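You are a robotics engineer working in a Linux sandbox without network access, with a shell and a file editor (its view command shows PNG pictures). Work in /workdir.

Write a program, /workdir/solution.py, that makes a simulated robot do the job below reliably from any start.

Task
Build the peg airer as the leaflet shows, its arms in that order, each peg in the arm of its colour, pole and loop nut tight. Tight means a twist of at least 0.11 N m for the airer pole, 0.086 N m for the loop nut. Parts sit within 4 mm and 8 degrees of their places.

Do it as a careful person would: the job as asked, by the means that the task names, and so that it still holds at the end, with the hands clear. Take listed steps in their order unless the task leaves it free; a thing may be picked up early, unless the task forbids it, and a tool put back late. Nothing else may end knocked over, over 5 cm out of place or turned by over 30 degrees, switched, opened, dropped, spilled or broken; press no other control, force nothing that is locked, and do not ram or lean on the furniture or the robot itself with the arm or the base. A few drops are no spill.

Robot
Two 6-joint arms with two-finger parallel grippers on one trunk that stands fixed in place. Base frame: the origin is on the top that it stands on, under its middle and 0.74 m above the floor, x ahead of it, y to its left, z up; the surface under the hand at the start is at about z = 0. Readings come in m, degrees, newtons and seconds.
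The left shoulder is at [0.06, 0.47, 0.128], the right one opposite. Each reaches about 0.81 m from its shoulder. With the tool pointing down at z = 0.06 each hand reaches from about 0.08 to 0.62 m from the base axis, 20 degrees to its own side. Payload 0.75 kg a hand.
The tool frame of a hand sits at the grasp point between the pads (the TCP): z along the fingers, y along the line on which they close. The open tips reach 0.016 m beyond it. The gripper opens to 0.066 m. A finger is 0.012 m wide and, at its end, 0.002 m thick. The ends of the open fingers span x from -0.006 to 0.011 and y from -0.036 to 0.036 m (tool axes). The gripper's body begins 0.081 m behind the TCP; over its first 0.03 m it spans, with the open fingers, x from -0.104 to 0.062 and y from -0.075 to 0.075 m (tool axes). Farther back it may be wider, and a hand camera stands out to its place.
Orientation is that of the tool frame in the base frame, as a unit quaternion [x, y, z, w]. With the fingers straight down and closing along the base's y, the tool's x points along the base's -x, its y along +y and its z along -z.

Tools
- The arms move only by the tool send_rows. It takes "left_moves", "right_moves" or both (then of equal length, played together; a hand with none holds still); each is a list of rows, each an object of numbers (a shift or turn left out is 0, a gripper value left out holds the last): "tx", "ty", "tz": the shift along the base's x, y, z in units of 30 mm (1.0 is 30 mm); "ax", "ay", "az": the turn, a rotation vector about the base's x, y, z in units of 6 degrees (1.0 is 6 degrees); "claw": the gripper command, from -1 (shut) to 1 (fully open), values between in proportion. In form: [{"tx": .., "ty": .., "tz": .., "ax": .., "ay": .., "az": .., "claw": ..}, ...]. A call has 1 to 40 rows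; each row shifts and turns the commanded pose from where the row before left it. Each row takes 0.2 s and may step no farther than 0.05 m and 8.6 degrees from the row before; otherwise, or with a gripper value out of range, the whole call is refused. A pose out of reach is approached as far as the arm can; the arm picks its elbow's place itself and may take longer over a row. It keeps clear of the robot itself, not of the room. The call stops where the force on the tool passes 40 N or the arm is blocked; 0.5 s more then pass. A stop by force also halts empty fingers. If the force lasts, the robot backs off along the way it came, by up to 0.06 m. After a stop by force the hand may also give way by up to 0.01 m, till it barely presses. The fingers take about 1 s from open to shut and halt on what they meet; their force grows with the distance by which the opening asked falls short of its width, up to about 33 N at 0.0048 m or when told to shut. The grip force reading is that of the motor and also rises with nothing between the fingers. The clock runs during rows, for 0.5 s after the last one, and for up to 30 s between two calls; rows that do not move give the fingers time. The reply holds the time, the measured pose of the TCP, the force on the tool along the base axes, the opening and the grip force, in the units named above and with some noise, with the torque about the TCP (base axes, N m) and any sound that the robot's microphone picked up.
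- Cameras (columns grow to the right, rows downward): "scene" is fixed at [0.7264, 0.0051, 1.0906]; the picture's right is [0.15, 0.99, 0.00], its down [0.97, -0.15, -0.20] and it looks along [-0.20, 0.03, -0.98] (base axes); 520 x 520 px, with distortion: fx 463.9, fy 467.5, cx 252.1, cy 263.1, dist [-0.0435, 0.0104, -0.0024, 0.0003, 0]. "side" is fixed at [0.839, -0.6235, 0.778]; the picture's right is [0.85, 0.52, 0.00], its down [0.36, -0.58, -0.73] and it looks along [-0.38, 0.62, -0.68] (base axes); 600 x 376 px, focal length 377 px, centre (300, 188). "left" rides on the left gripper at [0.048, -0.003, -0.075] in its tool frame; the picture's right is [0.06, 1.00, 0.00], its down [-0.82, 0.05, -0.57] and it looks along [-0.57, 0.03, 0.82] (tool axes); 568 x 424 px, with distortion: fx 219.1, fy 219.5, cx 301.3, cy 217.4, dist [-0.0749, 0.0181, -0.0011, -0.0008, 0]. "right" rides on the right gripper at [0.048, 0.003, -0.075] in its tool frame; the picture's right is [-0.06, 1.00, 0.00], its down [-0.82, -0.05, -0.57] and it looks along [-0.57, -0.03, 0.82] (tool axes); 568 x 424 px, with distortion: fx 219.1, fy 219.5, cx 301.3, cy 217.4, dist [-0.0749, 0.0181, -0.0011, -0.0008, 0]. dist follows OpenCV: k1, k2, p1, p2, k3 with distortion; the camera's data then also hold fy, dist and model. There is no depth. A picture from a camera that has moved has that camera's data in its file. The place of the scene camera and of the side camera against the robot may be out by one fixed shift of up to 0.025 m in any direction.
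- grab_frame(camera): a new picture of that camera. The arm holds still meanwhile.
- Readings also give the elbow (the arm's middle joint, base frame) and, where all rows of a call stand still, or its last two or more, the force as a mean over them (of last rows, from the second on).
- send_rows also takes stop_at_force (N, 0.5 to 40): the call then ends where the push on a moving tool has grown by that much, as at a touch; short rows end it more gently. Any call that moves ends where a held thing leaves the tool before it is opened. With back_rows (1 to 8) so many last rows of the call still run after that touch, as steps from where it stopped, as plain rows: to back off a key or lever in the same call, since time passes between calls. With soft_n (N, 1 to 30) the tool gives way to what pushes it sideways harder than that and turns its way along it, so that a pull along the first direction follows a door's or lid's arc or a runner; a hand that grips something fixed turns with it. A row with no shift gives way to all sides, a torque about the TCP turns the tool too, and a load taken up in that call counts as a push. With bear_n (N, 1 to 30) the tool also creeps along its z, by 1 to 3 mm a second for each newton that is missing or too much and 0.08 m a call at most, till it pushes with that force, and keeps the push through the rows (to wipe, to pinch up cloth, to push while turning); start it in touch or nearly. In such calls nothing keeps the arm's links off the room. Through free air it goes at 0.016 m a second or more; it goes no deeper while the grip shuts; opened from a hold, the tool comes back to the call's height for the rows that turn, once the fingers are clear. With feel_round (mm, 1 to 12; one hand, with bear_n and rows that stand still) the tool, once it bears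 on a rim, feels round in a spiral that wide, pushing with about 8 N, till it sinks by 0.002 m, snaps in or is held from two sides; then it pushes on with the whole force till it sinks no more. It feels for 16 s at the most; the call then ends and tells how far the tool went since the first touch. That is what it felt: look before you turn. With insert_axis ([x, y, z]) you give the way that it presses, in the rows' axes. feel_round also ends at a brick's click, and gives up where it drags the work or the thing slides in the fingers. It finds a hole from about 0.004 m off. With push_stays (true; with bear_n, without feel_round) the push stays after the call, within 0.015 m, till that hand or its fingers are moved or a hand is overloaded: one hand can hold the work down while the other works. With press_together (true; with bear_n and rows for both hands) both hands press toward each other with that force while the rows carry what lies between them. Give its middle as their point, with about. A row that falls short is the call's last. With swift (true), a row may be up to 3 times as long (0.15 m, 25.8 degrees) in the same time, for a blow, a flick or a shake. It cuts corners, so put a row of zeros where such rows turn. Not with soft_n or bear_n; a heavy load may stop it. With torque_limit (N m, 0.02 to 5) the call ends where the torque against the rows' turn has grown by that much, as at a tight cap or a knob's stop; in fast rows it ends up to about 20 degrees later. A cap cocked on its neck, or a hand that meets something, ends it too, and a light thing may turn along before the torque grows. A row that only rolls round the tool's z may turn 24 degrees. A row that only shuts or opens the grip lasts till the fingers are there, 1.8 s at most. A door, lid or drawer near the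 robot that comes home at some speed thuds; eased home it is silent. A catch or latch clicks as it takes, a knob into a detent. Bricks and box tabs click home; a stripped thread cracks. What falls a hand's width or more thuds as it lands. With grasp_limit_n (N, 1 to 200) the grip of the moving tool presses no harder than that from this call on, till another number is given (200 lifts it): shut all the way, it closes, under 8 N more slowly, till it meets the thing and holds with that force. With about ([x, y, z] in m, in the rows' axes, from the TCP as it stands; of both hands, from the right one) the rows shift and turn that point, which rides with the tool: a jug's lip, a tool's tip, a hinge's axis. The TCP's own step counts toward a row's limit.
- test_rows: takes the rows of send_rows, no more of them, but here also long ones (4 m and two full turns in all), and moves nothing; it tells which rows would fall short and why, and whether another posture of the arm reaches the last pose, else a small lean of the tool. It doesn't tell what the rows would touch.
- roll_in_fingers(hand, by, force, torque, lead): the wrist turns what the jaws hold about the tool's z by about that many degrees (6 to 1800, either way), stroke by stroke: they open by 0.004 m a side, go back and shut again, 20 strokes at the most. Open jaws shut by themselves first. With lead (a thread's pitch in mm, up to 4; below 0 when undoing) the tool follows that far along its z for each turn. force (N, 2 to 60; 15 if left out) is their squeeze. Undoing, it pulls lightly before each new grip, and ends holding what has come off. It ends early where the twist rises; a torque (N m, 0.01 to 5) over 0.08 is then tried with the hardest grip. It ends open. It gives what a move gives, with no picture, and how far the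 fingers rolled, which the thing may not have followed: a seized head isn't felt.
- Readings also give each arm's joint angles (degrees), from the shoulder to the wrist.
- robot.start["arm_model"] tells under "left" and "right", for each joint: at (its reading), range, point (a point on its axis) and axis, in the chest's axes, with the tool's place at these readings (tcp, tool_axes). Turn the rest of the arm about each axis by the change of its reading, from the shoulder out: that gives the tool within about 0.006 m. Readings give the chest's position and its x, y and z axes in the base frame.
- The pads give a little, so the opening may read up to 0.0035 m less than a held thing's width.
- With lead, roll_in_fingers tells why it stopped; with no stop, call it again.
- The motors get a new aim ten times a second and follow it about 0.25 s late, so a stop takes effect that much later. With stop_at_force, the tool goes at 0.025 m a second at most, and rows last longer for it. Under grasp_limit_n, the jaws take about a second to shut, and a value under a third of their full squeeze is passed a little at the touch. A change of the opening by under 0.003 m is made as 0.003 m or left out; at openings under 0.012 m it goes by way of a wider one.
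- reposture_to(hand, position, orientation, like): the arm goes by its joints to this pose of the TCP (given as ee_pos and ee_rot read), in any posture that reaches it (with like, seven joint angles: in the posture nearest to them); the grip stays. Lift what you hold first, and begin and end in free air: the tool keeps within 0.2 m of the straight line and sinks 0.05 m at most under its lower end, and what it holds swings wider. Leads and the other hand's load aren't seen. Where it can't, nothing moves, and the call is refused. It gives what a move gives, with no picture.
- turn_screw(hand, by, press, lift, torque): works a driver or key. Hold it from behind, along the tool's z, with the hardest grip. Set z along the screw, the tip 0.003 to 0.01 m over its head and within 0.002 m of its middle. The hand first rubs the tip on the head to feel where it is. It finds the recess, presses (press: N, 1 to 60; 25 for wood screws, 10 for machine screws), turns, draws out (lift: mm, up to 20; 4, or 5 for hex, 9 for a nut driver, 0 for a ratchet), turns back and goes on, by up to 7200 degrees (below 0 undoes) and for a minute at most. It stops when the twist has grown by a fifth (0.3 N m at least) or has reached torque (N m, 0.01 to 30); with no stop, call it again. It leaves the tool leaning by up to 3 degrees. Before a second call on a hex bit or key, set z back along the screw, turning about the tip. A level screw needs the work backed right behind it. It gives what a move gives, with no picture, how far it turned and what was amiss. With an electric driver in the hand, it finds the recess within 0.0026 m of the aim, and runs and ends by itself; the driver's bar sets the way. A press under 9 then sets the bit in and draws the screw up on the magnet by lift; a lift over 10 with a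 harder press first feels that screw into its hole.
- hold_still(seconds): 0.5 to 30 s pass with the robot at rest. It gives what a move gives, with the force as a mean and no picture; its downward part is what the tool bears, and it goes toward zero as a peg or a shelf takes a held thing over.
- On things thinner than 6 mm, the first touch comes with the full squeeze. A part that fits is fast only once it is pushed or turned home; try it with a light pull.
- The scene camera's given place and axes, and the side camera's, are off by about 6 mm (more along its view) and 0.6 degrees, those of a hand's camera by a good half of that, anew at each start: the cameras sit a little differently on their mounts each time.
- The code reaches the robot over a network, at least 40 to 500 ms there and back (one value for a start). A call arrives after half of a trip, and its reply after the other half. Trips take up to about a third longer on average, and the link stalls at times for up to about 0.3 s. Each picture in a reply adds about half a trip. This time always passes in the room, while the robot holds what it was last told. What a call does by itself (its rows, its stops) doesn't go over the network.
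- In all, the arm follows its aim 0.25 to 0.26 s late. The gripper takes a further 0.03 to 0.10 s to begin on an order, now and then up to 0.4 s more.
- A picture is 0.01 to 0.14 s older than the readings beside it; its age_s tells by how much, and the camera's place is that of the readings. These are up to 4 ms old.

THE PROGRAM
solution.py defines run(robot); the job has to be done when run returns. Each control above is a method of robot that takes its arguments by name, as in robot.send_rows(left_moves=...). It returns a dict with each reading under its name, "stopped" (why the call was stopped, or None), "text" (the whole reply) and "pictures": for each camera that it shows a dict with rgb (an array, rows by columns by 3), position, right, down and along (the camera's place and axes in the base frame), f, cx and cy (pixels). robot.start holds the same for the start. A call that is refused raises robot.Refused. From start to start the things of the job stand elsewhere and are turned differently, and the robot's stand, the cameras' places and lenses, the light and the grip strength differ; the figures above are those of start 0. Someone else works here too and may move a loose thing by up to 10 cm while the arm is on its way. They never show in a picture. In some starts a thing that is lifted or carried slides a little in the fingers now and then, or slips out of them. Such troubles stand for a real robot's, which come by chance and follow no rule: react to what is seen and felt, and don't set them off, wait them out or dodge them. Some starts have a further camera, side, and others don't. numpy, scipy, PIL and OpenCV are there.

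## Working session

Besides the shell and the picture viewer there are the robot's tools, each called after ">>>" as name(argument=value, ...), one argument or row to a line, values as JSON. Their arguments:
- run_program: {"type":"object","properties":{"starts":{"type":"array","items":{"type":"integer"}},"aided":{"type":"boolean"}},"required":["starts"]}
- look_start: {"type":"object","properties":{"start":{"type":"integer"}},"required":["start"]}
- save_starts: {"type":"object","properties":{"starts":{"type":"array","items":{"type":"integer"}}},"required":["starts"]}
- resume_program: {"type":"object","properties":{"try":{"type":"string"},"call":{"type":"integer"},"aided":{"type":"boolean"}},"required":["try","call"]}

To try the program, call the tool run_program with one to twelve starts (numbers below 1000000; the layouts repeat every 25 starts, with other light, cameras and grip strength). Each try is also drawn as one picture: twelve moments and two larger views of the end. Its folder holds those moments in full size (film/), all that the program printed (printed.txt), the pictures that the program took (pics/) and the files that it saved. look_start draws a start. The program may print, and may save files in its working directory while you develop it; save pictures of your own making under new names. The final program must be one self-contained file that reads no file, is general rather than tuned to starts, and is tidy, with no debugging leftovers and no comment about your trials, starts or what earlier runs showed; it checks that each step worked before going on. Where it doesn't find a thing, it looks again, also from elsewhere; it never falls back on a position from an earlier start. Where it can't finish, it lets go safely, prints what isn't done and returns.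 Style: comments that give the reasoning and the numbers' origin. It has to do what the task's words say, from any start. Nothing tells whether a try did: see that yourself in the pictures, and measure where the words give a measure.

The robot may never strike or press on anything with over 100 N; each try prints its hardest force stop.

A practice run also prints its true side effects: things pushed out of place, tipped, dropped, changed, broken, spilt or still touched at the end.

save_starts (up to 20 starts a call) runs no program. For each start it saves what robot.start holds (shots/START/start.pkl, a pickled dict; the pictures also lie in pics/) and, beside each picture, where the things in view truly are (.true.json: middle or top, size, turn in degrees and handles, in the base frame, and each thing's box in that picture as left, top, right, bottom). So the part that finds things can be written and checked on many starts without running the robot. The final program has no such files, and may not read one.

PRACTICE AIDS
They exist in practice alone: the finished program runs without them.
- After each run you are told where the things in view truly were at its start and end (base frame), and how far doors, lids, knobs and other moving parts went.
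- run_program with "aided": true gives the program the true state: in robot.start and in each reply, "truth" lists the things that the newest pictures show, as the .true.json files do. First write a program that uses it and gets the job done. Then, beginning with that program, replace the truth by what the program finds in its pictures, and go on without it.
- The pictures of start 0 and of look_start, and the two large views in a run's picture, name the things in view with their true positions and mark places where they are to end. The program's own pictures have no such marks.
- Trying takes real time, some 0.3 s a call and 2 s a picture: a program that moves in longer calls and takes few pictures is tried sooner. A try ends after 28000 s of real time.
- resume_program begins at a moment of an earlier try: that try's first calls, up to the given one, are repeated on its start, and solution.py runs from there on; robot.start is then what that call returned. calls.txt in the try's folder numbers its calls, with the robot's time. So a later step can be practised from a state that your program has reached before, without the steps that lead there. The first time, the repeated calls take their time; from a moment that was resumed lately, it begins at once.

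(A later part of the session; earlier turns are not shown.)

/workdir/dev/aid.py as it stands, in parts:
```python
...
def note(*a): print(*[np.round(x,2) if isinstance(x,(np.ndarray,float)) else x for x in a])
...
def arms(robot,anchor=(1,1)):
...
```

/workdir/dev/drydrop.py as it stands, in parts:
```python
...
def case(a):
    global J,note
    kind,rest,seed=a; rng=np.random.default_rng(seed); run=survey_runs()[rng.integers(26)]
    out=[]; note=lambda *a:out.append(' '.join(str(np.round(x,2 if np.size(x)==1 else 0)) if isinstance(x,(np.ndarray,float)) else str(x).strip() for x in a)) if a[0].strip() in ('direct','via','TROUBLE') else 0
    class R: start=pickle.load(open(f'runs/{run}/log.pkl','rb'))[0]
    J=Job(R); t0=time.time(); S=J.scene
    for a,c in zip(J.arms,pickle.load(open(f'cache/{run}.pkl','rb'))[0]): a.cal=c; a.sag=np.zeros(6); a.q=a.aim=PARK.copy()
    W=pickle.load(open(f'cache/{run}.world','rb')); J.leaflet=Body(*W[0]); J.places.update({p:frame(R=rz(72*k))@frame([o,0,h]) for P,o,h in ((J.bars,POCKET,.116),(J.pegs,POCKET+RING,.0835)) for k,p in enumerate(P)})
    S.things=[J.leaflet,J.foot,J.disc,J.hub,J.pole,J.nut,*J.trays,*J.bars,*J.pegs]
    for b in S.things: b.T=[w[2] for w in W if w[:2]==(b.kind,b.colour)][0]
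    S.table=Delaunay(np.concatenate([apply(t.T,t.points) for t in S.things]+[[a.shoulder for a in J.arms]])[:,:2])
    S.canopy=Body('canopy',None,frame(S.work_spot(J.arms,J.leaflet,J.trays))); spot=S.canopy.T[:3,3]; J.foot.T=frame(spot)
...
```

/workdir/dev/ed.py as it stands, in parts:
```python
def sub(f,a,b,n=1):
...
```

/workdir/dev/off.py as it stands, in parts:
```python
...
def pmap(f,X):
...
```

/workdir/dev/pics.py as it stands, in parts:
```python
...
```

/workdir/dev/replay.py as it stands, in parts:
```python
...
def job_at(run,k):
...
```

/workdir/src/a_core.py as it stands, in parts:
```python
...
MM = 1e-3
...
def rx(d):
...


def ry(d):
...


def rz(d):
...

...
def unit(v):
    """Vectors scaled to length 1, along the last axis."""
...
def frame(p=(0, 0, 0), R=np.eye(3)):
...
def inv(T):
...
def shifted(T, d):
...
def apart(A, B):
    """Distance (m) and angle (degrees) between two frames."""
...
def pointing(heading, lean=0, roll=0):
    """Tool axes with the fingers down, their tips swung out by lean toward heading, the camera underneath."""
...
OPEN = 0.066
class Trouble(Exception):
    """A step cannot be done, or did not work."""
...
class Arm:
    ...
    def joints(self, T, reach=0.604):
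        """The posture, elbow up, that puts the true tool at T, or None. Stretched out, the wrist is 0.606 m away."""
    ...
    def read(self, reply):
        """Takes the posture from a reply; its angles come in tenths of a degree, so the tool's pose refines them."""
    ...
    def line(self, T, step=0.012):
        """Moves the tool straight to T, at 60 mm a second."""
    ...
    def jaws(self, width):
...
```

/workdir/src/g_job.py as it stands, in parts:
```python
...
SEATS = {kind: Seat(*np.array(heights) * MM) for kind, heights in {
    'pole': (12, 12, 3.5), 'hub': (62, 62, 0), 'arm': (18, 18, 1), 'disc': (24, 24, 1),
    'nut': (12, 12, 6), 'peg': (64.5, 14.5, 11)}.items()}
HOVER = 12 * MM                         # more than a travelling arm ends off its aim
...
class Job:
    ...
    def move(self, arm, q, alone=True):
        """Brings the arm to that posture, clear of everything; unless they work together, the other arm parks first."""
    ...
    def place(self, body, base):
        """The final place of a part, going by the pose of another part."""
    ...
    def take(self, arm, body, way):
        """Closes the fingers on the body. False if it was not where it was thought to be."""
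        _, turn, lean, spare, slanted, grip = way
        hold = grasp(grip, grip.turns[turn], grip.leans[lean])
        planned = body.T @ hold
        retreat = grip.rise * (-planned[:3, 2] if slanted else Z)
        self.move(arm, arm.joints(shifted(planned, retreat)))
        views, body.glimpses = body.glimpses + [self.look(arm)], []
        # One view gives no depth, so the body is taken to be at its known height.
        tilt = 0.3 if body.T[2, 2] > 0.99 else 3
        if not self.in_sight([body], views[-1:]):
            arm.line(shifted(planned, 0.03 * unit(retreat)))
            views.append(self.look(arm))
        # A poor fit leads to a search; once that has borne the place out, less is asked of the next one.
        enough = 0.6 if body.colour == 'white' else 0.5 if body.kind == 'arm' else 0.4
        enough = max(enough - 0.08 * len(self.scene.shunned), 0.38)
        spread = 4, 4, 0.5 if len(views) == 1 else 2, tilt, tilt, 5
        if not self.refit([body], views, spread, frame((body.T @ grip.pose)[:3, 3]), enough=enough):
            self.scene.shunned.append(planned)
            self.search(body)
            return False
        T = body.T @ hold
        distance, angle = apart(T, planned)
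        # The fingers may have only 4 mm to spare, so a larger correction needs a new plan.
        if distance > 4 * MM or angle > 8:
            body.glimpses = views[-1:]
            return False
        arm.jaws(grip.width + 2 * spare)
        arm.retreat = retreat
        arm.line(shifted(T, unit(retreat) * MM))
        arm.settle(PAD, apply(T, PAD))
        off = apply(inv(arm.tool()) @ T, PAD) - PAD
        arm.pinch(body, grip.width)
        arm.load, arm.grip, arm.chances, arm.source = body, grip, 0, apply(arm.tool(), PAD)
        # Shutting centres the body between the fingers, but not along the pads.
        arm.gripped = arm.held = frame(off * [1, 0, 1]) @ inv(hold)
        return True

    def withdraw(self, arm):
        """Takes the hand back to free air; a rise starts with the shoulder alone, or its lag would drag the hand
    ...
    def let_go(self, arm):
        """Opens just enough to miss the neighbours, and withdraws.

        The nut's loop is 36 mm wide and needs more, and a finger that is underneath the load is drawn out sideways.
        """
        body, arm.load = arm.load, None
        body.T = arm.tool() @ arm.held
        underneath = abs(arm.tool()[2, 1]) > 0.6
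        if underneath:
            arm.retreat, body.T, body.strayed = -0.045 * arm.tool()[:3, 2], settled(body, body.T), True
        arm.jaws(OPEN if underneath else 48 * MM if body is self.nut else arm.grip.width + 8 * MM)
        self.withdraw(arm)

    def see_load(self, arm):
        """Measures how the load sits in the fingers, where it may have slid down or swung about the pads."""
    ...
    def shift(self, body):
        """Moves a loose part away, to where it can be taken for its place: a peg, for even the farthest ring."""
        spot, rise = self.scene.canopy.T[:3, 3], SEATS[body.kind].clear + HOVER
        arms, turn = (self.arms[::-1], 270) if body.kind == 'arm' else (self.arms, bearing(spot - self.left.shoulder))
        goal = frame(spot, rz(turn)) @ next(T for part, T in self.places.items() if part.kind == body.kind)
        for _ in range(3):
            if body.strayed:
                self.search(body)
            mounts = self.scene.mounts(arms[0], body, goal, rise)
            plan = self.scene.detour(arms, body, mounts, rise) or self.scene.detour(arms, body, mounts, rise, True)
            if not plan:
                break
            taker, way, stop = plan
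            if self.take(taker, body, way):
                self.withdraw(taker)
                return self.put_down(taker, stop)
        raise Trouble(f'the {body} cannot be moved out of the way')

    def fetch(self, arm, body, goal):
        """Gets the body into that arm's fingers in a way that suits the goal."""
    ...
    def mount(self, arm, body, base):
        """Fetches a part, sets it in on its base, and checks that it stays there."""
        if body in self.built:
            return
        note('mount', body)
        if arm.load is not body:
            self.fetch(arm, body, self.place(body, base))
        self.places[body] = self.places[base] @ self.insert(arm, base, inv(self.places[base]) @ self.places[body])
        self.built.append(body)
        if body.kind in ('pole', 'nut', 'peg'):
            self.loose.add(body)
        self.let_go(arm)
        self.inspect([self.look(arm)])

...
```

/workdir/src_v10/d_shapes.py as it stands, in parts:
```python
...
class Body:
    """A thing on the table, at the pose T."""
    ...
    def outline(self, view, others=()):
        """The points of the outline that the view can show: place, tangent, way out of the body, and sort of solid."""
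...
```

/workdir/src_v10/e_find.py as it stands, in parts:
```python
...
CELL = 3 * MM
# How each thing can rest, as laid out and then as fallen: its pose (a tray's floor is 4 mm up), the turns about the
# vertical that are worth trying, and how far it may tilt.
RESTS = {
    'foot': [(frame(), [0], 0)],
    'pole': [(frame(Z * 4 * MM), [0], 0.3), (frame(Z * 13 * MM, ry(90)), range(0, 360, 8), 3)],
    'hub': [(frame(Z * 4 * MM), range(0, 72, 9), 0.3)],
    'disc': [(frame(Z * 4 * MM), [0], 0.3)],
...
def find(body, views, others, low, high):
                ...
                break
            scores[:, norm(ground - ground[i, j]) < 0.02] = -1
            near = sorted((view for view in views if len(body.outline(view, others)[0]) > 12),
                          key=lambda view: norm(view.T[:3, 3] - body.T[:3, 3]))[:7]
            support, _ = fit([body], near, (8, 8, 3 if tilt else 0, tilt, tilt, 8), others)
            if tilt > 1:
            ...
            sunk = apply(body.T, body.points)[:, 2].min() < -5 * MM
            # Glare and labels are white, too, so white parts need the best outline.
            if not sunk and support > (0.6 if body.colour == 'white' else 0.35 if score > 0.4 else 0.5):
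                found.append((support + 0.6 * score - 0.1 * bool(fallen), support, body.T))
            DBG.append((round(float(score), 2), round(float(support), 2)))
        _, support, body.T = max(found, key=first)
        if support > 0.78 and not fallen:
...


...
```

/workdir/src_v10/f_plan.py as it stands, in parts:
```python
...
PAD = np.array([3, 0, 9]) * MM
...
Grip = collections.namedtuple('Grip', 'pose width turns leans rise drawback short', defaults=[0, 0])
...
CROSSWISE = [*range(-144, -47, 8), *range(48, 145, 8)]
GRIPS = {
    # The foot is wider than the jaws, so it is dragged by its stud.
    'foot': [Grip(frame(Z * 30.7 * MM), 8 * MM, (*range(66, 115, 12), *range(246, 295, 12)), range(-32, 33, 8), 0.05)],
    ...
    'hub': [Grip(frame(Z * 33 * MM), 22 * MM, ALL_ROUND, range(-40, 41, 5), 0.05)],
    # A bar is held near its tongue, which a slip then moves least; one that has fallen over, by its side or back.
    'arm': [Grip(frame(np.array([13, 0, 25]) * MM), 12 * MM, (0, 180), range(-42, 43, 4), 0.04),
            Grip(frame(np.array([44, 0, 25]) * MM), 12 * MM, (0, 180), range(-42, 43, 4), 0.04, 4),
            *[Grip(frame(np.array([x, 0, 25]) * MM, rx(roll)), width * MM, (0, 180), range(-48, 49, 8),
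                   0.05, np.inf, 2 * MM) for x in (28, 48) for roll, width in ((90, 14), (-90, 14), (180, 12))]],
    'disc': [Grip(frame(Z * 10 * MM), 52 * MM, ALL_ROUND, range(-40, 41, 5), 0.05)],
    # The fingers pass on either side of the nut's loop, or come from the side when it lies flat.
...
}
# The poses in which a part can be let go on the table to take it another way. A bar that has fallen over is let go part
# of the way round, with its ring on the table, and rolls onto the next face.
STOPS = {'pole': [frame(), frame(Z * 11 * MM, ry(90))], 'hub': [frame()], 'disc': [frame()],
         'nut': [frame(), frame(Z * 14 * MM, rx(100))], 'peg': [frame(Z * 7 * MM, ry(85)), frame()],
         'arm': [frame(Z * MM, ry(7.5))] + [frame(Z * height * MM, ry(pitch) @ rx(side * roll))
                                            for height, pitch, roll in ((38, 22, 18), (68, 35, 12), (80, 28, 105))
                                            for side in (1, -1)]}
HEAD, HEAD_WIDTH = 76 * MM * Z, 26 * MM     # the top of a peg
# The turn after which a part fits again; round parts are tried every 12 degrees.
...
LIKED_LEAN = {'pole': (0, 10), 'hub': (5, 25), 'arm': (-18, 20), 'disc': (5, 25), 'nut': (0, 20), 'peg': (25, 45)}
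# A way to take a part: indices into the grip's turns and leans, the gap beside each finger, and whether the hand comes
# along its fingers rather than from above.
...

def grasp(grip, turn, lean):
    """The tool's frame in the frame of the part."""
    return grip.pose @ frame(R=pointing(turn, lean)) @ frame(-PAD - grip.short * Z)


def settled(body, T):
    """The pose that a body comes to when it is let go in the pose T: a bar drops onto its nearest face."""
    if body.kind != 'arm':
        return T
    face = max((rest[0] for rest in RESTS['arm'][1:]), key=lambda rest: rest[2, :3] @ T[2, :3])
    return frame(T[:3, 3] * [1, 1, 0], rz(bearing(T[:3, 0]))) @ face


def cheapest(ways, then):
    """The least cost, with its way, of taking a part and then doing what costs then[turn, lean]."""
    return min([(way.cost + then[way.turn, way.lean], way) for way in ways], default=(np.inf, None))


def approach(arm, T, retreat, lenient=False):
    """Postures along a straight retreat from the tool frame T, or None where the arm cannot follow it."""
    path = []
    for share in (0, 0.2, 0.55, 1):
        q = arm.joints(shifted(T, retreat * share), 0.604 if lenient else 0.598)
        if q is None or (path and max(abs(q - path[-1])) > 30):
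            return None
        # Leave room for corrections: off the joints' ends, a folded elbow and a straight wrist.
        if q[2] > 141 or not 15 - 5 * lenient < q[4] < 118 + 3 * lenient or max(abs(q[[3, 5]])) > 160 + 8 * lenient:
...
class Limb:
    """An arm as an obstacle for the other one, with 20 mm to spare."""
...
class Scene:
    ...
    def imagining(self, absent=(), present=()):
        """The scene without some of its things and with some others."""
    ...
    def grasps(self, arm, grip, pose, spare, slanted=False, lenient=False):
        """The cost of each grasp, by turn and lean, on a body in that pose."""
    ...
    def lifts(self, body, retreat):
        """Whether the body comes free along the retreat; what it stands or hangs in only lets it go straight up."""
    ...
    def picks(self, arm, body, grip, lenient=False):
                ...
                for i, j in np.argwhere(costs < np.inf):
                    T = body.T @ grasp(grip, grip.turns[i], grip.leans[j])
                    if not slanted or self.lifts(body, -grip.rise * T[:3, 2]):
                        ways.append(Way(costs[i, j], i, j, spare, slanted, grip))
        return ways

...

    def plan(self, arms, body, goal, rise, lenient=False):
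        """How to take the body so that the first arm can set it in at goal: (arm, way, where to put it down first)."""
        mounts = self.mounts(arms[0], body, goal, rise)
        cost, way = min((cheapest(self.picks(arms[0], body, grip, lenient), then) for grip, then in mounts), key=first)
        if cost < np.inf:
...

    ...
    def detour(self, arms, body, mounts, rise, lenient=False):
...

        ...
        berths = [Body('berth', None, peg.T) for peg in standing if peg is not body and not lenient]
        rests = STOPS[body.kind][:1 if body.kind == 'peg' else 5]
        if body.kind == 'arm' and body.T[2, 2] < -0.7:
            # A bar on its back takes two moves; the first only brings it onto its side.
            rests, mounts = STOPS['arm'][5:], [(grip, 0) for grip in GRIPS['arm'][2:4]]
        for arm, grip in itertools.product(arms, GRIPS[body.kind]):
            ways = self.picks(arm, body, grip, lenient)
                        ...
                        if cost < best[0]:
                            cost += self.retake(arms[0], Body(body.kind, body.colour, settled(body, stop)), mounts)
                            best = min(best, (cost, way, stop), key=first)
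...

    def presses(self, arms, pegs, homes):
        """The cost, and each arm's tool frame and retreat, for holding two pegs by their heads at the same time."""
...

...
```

```bash
cd /workdir && cat dev/ed.py && python3 - <<'E'
exec(open('/workdir/dev/ed.py').read())
# the leaning pole
sub(E,"""    'pole': [(frame(Z * 4 * MM), [0], 0.3), (frame(Z * 13 * MM, ry(90)), range(0, 360, 8), 3)],
""","""    'pole': [(frame(Z * 4 * MM), [0], 0.3), (frame(Z * 13 * MM, ry(90)), range(0, 360, 8), 3),
             (frame(Z * 13 * MM, ry(55)), range(0, 360, 10), 8), (frame(Z * 9 * MM, ry(25)), range(0, 360, 20), 8)],
""")
sub(E,"# How each thing can rest, as laid out and then as fallen: its pose (a tray's floor is 4 mm up), the turns about the\n# vertical that are worth trying, and how far it may tilt.",
"# How each thing can rest, as laid out and then as fallen (the pole also against the rack): its pose (a tray's floor is\n# 4 mm up), the turns about the vertical that are worth trying, and how far it may tilt.")
sub(E,"""            # Glare and labels are white, too, so white parts need the best outline.
            if not sunk and support > (0.6 if body.colour == 'white' else 0.35 if score > 0.4 else 0.5):
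""","""            # Glare and labels are white, too, so white parts need the best outline, above all where they may tilt.
            needed = 0.6 + 0.1 * (tilt > 1) if body.colour == 'white' else 0.35 if score > 0.4 else 0.5
            if not sunk and support > needed:
""")
# handover
sub(F,"""    # A bar is held near its tongue, which a slip then moves least; one that has fallen over, by its side or back.
""","""    # A bar is held near its tongue, which a slip then moves least; one that has fallen over, from its side or back.
""")
sub(F,"""            *[Grip(frame(np.array([x, 0, 25]) * MM, rx(roll)), width * MM, (0, 180), range(-48, 49, 8),
                   0.05, np.inf, 2 * MM) for x in (28, 48) for roll, width in ((90, 14), (-90, 14), (180, 12))]],
""","""            *TONGUE_END, *RING_END],
""")
sub(F,"""GRIPS = {
""","""TONGUE_END, RING_END = [[Grip(frame(np.array([x, 0, 25]) * MM, rx(roll)), width * MM, (0, 180), range(-48, 49, 8), 0.05,
                              np.inf, 2 * MM) for x in places for roll, width in ((90, 14), (-90, 14), (180, 12))]
                        for places in ((28, 48), (100,))]
GRIPS = {
""")
sub(F,"""# The poses in which a part can be let go on the table to take it another way. A bar that has fallen over is let go part
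# of the way round, with its ring on the table, and rolls onto the next face.
""","""# The poses in which a part can be let go on the table, to take it another way.
""")
sub(F,"""         'arm': [frame(Z * MM, ry(7.5))] + [frame(Z * height * MM, ry(pitch) @ rx(side * roll))
                                            for height, pitch, roll in ((38, 22, 18), (68, 35, 12), (80, 28, 105))
                                            for side in (1, -1)]}
""","""         'arm': [frame(Z * MM, ry(7.5)), frame(Z * 32 * MM, rx(180)),
                 *[frame(Z * 6 * MM, ry(-4) @ rx(roll)) for roll in (90, -90)]]}
""")
s=open(F).read()
i=s.index("# A way to take a part: indices"); j=s.index("def cheapest(")
s=s[:i].rstrip('\n')+'''


def grasp(grip, turn, lean):
    """The tool's frame in the frame of the part."""
    return grip.pose @ frame(R=pointing(turn, lean)) @ frame(-PAD - grip.short * Z)


class Way(collections.namedtuple('Way', 'cost turn lean spare slanted grip')):
    """A way to take a part: indices into the grip's turns and leans, the gap beside each finger, and whether the hand
    comes along its fingers rather than from above.
    """

    def tool(self, body):
        return body.T @ grasp(self.grip, self.grip.turns[self.turn], self.grip.leans[self.lean])

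    def retreat(self, body):
        return self.grip.rise * (-self.tool(body)[:3, 2] if self.slanted else Z)


def anyhow(grips):
    """The grips, each with no cost for what comes after it."""
    return [(grip, np.zeros((len(grip.turns), len(grip.leans)))) for grip in grips]


'''+s[j:]
open(F,'w').write(s)
sub(F,"""                    T = body.T @ grasp(grip, grip.turns[i], grip.leans[j])
                    if not slanted or self.lifts(body, -grip.rise * T[:3, 2]):
                        ways.append(Way(costs[i, j], i, j, spare, slanted, grip))
""","""                    way = Way(costs[i, j], i, j, spare, slanted, grip)
                    if not slanted or self.lifts(body, way.retreat(body)):
                        ways.append(way)
""")
sub(F,"""        mounts = self.mounts(arms[0], body, goal, rise)
        cost, way = min(""","""        # A bar that has fallen over is righted between the hands, so any hold that leaves its ring end free will do.
        fallen = body.kind == 'arm' and body.T[2, 2] < 0.8
        mounts = anyhow(TONGUE_END) if fallen else self.mounts(arms[0], body, goal, rise)
        cost, way = min(""")
sub(F,"""        rests = STOPS[body.kind][:1 if body.kind == 'peg' else 5]
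        if body.kind == 'arm' and body.T[2, 2] < -0.7:
            # A bar on its back takes two moves; the first only brings it onto its side.
            rests, mounts = STOPS['arm'][5:], [(grip, 0) for grip in GRIPS['arm'][2:4]]
""","""        rests = STOPS[body.kind][:1 if body.kind == 'peg' else None]
        if body.kind == 'arm':
            # Close over the table the hand has no room to roll a bar onto another face.
            rests = [max(rests, key=lambda rest: rest[2, :3] @ body.T[2, :3])]
            mounts = mounts + anyhow(TONGUE_END)
""")
sub(F,"settled(body, stop)","stop")
sub(F,"""    def presses(self, arms, pegs, homes):""",'''    def meeting(self, giver, mounts):
        """The giver's tool frame and the other hand's way, for passing a load over so that it suits one of the mounts.

        The hands meet midway between the arms, a bar's length above the pole.
        """
        body, best = giver.load, (np.inf, None, None)
        for turn, pitch, roll in itertools.product(range(0, 360, 30), range(-75, 76, 30), range(0, 360, 30)):
            pose = frame([0.42, 0, 0.32], rz(turn) @ ry(pitch) @ rx(roll)) @ frame(-body.points.mean(0))
            T = pose @ inv(giver.held)
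            retreat = -giver.grip.rise * T[:3, 2]
            cost = self.costs(giver, [T], [retreat], OPEN)[0]
            if cost < best[0]:
                offered = Body(body.kind, body.colour, pose), Limb(giver, approach(giver, T, retreat))
                with self.imagining([body], offered):
                    for grip, then in mounts:
                        costs = cost + self.grasps(giver.other, grip, pose, 10 * MM, True) + then
                        way = Way(costs.min(), *np.unravel_index(costs.argmin(), costs.shape), 10 * MM, True, grip)
                        best = min(best, (way.cost, T, way), key=first)
        if best[0] == np.inf:
            raise Trouble(f'the {body} cannot be handed over')
        note('  meet', giver.name, best[0], giver.joints(best[1]), best[2].grip.leans[best[2].lean], best[2].grip.pose[0, 3] / MM)
        return best[1:]

    def presses(self, arms, pegs, homes):''')
sub(G,"""        _, turn, lean, spare, slanted, grip = way
        hold = grasp(grip, grip.turns[turn], grip.leans[lean])
        planned = body.T @ hold
        retreat = grip.rise * (-planned[:3, 2] if slanted else Z)
""","""        planned, retreat = way.tool(body), way.retreat(body)
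""")
sub(G,"frame((body.T @ grip.pose)[:3, 3]), enough=enough)","frame((body.T @ way.grip.pose)[:3, 3]), enough=enough)")
sub(G,"""        T = body.T @ hold
        distance, angle = apart(T, planned)
""","""        distance, angle = apart(way.tool(body), planned)
""")
sub(G,"""        arm.jaws(grip.width + 2 * spare)
        arm.retreat = retreat
        arm.line(shifted(T, unit(retreat) * MM))
""",'''        self.close_on(arm, body, way)
        return True

    def close_on(self, arm, body, way):
        """Moves the open fingers straight onto the body, and shuts them."""
        T, grip = way.tool(body), way.grip
        arm.jaws(grip.width + 2 * way.spare)
        arm.retreat = way.retreat(body)
        arm.line(shifted(T, unit(arm.retreat) * MM))
''')
sub(G,'''"""Closes the fingers on the body. False if''','''"""Measures the body from close by and takes hold of it. False if''')
sub(G,"""frame(off * [1, 0, 1]) @ inv(hold)
        return True
""",'''frame(off * [1, 0, 1]) @ inv(T) @ body.T

    def hand_over(self, giver, mounts):
        """Passes a load to the other hand, which takes it in a way that suits one of the mounts."""
        taker, body = giver.other, giver.load
        giver.chances -= 1
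        T, way = self.scene.meeting(giver, mounts)
        self.move(giver, giver.joints(T))
        self.see_load(giver)
        self.move(taker, taker.joints(shifted(way.tool(body), way.retreat(body))), False)
        self.close_on(taker, body, way)
        taker.chances, taker.retreat = 2, None
        giver.load, giver.retreat = None, -giver.grip.rise * T[:3, 2]
        giver.jaws(OPEN)
        self.withdraw(giver)
''')
sub(G,'''"""Opens just enough to miss the neighbours, and withdraws.

        The nut's loop is 36 mm wide and needs more, and a finger that is underneath the load is drawn out sideways.
        """''','''"""Opens just enough to miss the neighbours (or the nut's loop, which is 36 mm wide), and withdraws."""''')
sub(G,"""        underneath = abs(arm.tool()[2, 1]) > 0.6
        if underneath:
            arm.retreat, body.T, body.strayed = -0.045 * arm.tool()[:3, 2], settled(body, body.T), True
        arm.jaws(OPEN if underneath else 48""","""        arm.jaws(48""")
E
sed -i "s/('direct','via','TROUBLE')/('direct','via','TROUBLE','meet')/" dev/drydrop.py; time python3 dev/drydrop.py arm 234 18 2>&1 | cut -c1-420
```

```text
def sub(f,a,b,n=1):
    f='/workdir/'+f; s=open(f).read(); assert s.count(a)>=1,(f,a); open(f,'w').write(s.replace(a,b) if n==0 else s.replace(a,b,n))
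def cut(f,a,b,new):
    f='/workdir/'+f; s=open(f).read(); i=s.index(a); j=s.index(b,i) if b else len(s); open(f,'w').write(s[:i]+new+s[j:])
A,B,C,D,E,F,G=['src/'+n+'.py' for n in ('a_core','b_view','c_calib','d_shapes','e_find','f_plan','g_job')]
import textwrap,re
def _at(f,start,k=0):
    L=open('/workdir/'+f).read().split('\n'); I=[i for i,l in enumerate(L) if l.strip().startswith(start)]
    assert I,(f,start); i=I[k]; return L,i,' '*(len(L[i])-len(L[i].lstrip()))
def com(f,start,text,k=0):
    L,i,p=_at(f,start,k); L[i:i]=sum([textwrap.wrap(t,120,initial_indent=p+'# ',subsequent_indent=p+'# ') for t in text.split('\n')],[]); open('/workdir/'+f,'w').write('\n'.join(L))
def doc(f,start,text,k=0):
    L,i,p=_at(f,start,k); p+='    '
    if L[i+1].strip().startswith('"""'):
        j=i+1
        while not (L[j].rstrip().endswith('"""') and (j>i+1 or len(L[j].strip())>3)): j+=1
        del L[i+1:j+1]
        if not L[i+1]: del L[i+1]
    W=[]
    for t in ('"""'+text).split('\n'): W+=textwrap.wrap(t,120,initial_indent=p,subsequent_indent=p)+['']
    W=[W[0]+'"""'] if len(W)==2 else W[:-1]+[p+'"""']
    L[i+1:i+1]=W+['']*start.startswith('class'); open('/workdir/'+f,'w').write('\n'.join(L))
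0 121 blue arm r2 at [ 343. -417.] h0.004 d0.29 t1 FAIL the blue arm cannot be placed as it is held ['direct  3.88 0 (0.008, False) inf False']
1 111 green arm r3 at [ 554. -377.] h0.024 d0.50 t2 FAIL the green arm cannot be placed as it is held ['direct  2.34 -16 (0.008, False) inf False']
2 120 yellow arm r4 at [ 334. -170.] h0 d0.41 t1 FAIL the yellow arm cannot be placed as it is held ['direct  3.38 0 (0.008, False) inf False']
3 120 red arm r2 at [ 569. -336.] h0.024 d0.53 t1 FAIL the red arm cannot be placed as it is held ['direct  5.74 -16 (0.004, False) inf False']
4 117 pink arm r3 at [ 471. -251.] h0.024 d0.47 t1 FAIL the pink arm cannot be placed as it is held ['direct  1.25 24 (0.008, False) inf False']
5 116 pink arm r4 at [ 472. -240.] h0.024 d0.47 t1 FAIL the pink arm cannot be placed as it is held ['direct  2.0 -24 (0.008, False) inf False']
6 110 green arm r2 at [ 551. -246.] h0.024 d0.54 t1 FAIL the green arm cannot be placed as it is held ['direct  2.25 24 (0.008, False) inf False']
7 123 blue arm r3 at [ 365. -244.] h0.004 d0.38 t1 FAIL the blue arm cannot be placed as it is held ['direct  1.71 -8 (0.008, False) inf False']
8 117 yellow arm r4 at [ 412. -379.] h0.024 d0.36 t2 FAIL the yellow arm cannot be placed as it is held ['direct  1.01 0 (0.008, False) inf False']
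9 109 pink arm r2 at [ 489. -219.] h0.024 d0.50 t1 FAIL the pink arm cannot be placed as it is held ['direct  2.35 0 (0.008, False) inf False']
10 119 pink arm r3 at [ 515. -158.] h0.004 d0.55 t1 FAIL the pink arm cannot be placed as it is held ['direct  3.08 -8 (0.008, False) inf False']
11 102 red arm r4 at [ 567. -377.] h0.004 d0.52 t12 FAIL the red arm cannot be placed as it is held ['via green arm [ 320. -131.    1.] 0.99 6.05 -22 0.01 0 False', 'direct  4.07 0 (0.008, False) inf False']
12 114 yellow arm r2 at [ 463. -239.] h0.024 d0.46 t3 FAIL the yellow arm cannot be placed as it is held ['direct  6.66 0 (0.005, True) inf True']
13 122 pink arm r3 at [ 457. -312.] h0.024 d0.43 t2 FAIL the pink arm cannot be placed as it is held ['direct  2.35 -8 (0.008, False) inf False']
14 102 pink arm r4 at [ 330. -298.] h0.024 d0.32 t2 FAIL the pink arm cannot be placed as it is held ['direct  1.24 8 (0.008, False) inf False']
15 123 blue arm r2 at [ 366. -279.] h0.024 d0.36 t1 FAIL the blue arm cannot be placed as it is held ['direct  0.94 -16 (0.008, False) inf False']
16 113 green arm r3 at [ 559. -287.] h0.004 d0.53 t11 FAIL the green arm cannot be placed as it is held ['via pink arm [ 280. -191.    1.] 0.99 5.83 -22 0.01 0 False', 'direct  7.61 0 (0.008, False) inf True']
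17 118 pink arm r4 at [ 427. -364.] h0.024 d0.38 t2 FAIL the pink arm cannot be placed as it is held ['direct  1.42 16 (0.008, False) inf False']
real	0m28.091s
user	0m40.299s
sys	0m1.136s
```

```bash
cd /workdir && python3 - <<'E'
exec(open('/workdir/dev/ed.py').read())
sub(F,"""        # A bar that has fallen over is righted between the hands, so any hold that leaves its ring end free will do.
        fallen = body.kind == 'arm' and body.T[2, 2] < 0.8
        mounts = anyhow(TONGUE_END) if fallen else self.mounts(arms[0], body, goal, rise)
""","""        mounts = self.wanted(arms[0], body, goal, rise)
""")
sub(F,"""    def plan(self, arms""",'''    def wanted(self, arm, body, goal, rise):
        """The mounts to take a loose part for. A fallen bar is righted between the hands, so any hold will do that
        leaves its ring end free.
        """
        return anyhow(TONGUE_END) if body.kind == 'arm' and body.T[2, 2] < 0.8 else self.mounts(arm, body, goal, rise)

    def plan(self, arms''')
sub(F,"            mounts = mounts + anyhow(TONGUE_END)\n","")
sub(G,"mounts = self.scene.mounts(arms[0], body, goal, rise)","mounts = self.scene.wanted(arms[0], body, goal, rise)")
sub(G,"""        if arm.load is not body:
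            self.fetch(arm, body, self.place(body, base))
""","""        goal = self.place(body, base)
        if body not in (arm.load, arm.other.load):
            self.fetch(arm, body, goal)
        # A bar that was picked up from its side or back goes to the other hand, and comes back the right way up.
        if arm.load is body and arm.grip.drawback == np.inf:
            self.hand_over(arm, anyhow(RING_END))
        if arm.other.load is body:
            self.hand_over(arm.other, self.scene.mounts(arm, body, goal, SEATS[body.kind].clear + HOVER))
""")
E
time python3 dev/drydrop.py arm 234 18 2>&1 | sed 's/  */ /g' | cut -c1-420
```

```text
0 121 blue arm r2 at [ 343. -417.] h0.004 d0.29 t9 OK ['direct 3.88 0 (0.008, False) inf False', 'meet right 1.01 [ 53. 9. 78. -6. 38. -24.] 48 100.0', 'meet left 7.86 [-49. 20. 51. -10. 70. -36.] 14 13.0']
1 111 green arm r3 at [ 554. -377.] h0.024 d0.50 t9 OK ['direct 2.34 -16 (0.008, False) inf False', 'meet right 0.87 [ 49. 10. 72. -0. 56. 138.] -48 100.0', 'meet left 8.81 [-52. 17. 56. -5. 65. 137.] 14 13.0']
2 120 yellow arm r4 at [ 334. -170.] h0 d0.41 t10 FAIL the yellow arm cannot be handed over ['direct 3.38 0 (0.008, False) inf False', 'meet right 0.77 [37. 15. 74. 44. 43. 53.] 48 100.0']
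3 120 red arm r2 at [ 569. -336.] h0.024 d0.53 t9 FAIL the red arm cannot be handed over ['direct 5.74 -16 (0.004, False) inf False', 'meet right 1.12 [ 37. 19. 71. 57. 57. -80.] -48 100.0']
4 117 pink arm r3 at [ 471. -251.] h0.024 d0.47 t12 FAIL the pink arm cannot be handed over ['direct 1.25 24 (0.008, False) inf False', 'meet right 0.87 [38. 18. 76. 53. 51. 98.] -48 100.0']
5 116 pink arm r4 at [ 472. -240.] h0.024 d0.47 t7 FAIL the pink arm cannot be handed over ['direct 2.0 -24 (0.008, False) inf False']
6 110 green arm r2 at [ 551. -246.] h0.024 d0.54 t12 FAIL the green arm cannot be handed over ['direct 2.25 24 (0.008, False) inf False', 'meet right 0.96 [ 41. 13. 68. 50. 53. 107.] 24 100.0']
7 123 blue arm r3 at [ 365. -244.] h0.004 d0.38 t13 FAIL the blue arm cannot be handed over ['direct 1.71 -8 (0.008, False) inf False', 'meet right 1.05 [ 38. 18. 77. 63. 55. -79.] -48 100.0']
8 117 yellow arm r4 at [ 412. -379.] h0.024 d0.36 t11 FAIL the yellow arm cannot be handed over ['direct 1.01 0 (0.008, False) inf False', 'meet right 0.77 [38. 15. 74. 43. 42. 58.] 48 100.0']
9 109 pink arm r2 at [ 489. -219.] h0.024 d0.50 t8 FAIL the pink arm cannot be handed over ['direct 2.35 0 (0.008, False) inf False', 'meet right 1.02 [36. 18. 84. 80. 55. 75.] -48 100.0']
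10 119 pink arm r3 at [ 515. -158.] h0.004 d0.55 t12 FAIL the pink arm cannot be handed over ['direct 3.08 -8 (0.008, False) inf False', 'meet right 1.05 [ 37. 17. 77. 64. 55. -80.] -48 100.0']
11 102 red arm r4 at [ 567. -377.] h0.004 d0.52 t19 FAIL the red arm cannot be handed over ['via green arm [ 320. -131. 1.] 0.99 6.05 -22 0.01 0 False', 'direct 4.07 0 (0.008, False) inf False', 'meet right 0.83 [41. 13. 76. 40. 39. 61.] 48 100.0']
12 114 yellow arm r2 at [ 463. -239.] h0.024 d0.46 t10 FAIL the yellow arm cannot be handed over ['direct 6.66 0 (0.005, True) inf True', 'meet right 0.92 [31. 40. 55. 82. 88. 96.] -48 100.0']
13 122 pink arm r3 at [ 457. -312.] h0.024 d0.43 t13 FAIL the pink arm cannot be handed over ['direct 2.35 -8 (0.008, False) inf False', 'meet right 1.06 [ 37. 17. 77. 64. 54. -76.] -48 100.0']
14 102 pink arm r4 at [ 330. -298.] h0.024 d0.32 t13 FAIL the pink arm cannot be handed over ['direct 1.24 8 (0.008, False) inf False', 'meet right 1.62 [45. 12. 76. 23. 34. 77.] 48 100.0']
15 123 blue arm r2 at [ 366. -279.] h0.024 d0.36 t10 FAIL the blue arm cannot be handed over ['direct 0.94 -16 (0.008, False) inf False', 'meet right 0.86 [ 38. 18. 76. 54. 53. -81.] -48 100.0']
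16 113 green arm r3 at [ 559. -287.] h0.004 d0.53 t20 FAIL the green arm cannot be handed over ['via pink arm [ 280. -191. 1.] 0.99 5.83 -22 0.01 0 False', 'direct 7.61 0 (0.008, False) inf True', 'meet right 0.9 [ 49. 7. 84. 4. 37. -29.] 48 100.0']
17 118 pink arm r4 at [ 427. -364.] h0.024 d0.38 t9 OK ['direct 1.42 16 (0.008, False) inf False', 'meet right 0.78 [49. 12. 68. 17. 61. 17.] -24 100.0', 'meet left 8.32 [-59. 15. 64. 16. 55. 111.] 10 13.0']
real	1m43.387s
user	3m14.046s
sys	0m1.762s
```

```bash
cd /workdir && cat > /tmp/t35.py <<'E'
exec(open('/workdir/dev/replay.py').read())
J,v=job_at('048_start508',52); b=J.B['yellow arm']; S=J.scene; S.canopy=Body('canopy',None,frame(J.foot.T[:3,3])); J.left.other,J.right.other=J.right,J.left
M=S.mounts(J.right,b,J.place(b,J.hub),.03)
for g,t in M: print(np.minimum(t,99).round(0).astype(int))
def one(a):
    global note
    out=[]; note=lambda *x:out.append([np.round(y,1) if not isinstance(y,str) else y for y in x[2:]])
    n,gi,turn,lean=a; arm=getattr(J,n); g=(RING_END if n=='left' else TONGUE_END)[gi]
    arm.load,arm.other.load,arm.grip,arm.held=b,None,g,inv(grasp(g,turn,lean))
    try: T,w=S.meeting(arm,M if n=='left' else R); out.append((w.turn,w.grip.pose[1,2].round()))
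    except Trouble: pass
    return a,round(inv(arm.held)[0,2],1),out
R=anyhow(RING_END)
if __name__=='__main__':
  for o in pmap(one,[('left',gi,t,l) for gi in (0,1,2) for t in (0,180) for l in (-48,48)]): print(*o)
E
python3 /tmp/t35.py
```

```text
[[ 3  3  3 99 99 99 99 99 99 99 99 99 99 99 99 99 99 99 99 99 99 99]
 [99 99 99 99 99 99 99 99 99 99 99 99 99 99 99 99 99 99 99 10 10 11]]
[[ 6  5  5  5  5 99 99 99 99 99 99 99 99 99 99 99 99 99 99 99 99 99]
 [99 99 99 99 99 99 99 99 99 99 99 99 99 99 99 99 99 10 10 11 12 13]]
('left', 0, 0, -48) -0.7 []
('left', 0, 0, 48) 0.7 []
('left', 0, 180, -48) 0.7 []
('left', 0, 180, 48) -0.7 []
('left', 1, 0, -48) -0.7 []
('left', 1, 0, 48) 0.7 []
('left', 1, 180, -48) 0.7 []
('left', 1, 180, 48) -0.7 []
('left', 2, 0, -48) -0.7 [[np.float64(6.9), array([-42.2,  20.6,  55.7, -35.5,  63.3,  53.4]), np.int64(-26), np.float64(44.0)], (np.int64(0), np.float64(0.0))]
('left', 2, 0, 48) 0.7 []
('left', 2, 180, -48) 0.7 []
('left', 2, 180, 48) -0.7 [[np.float64(5.0), array([ -41.8,   19.8,   57.8,  -36.2,   62.5, -125.3]), np.int64(-34), np.float64(13.0)], (np.int64(0), np.float64(0.0))]
```

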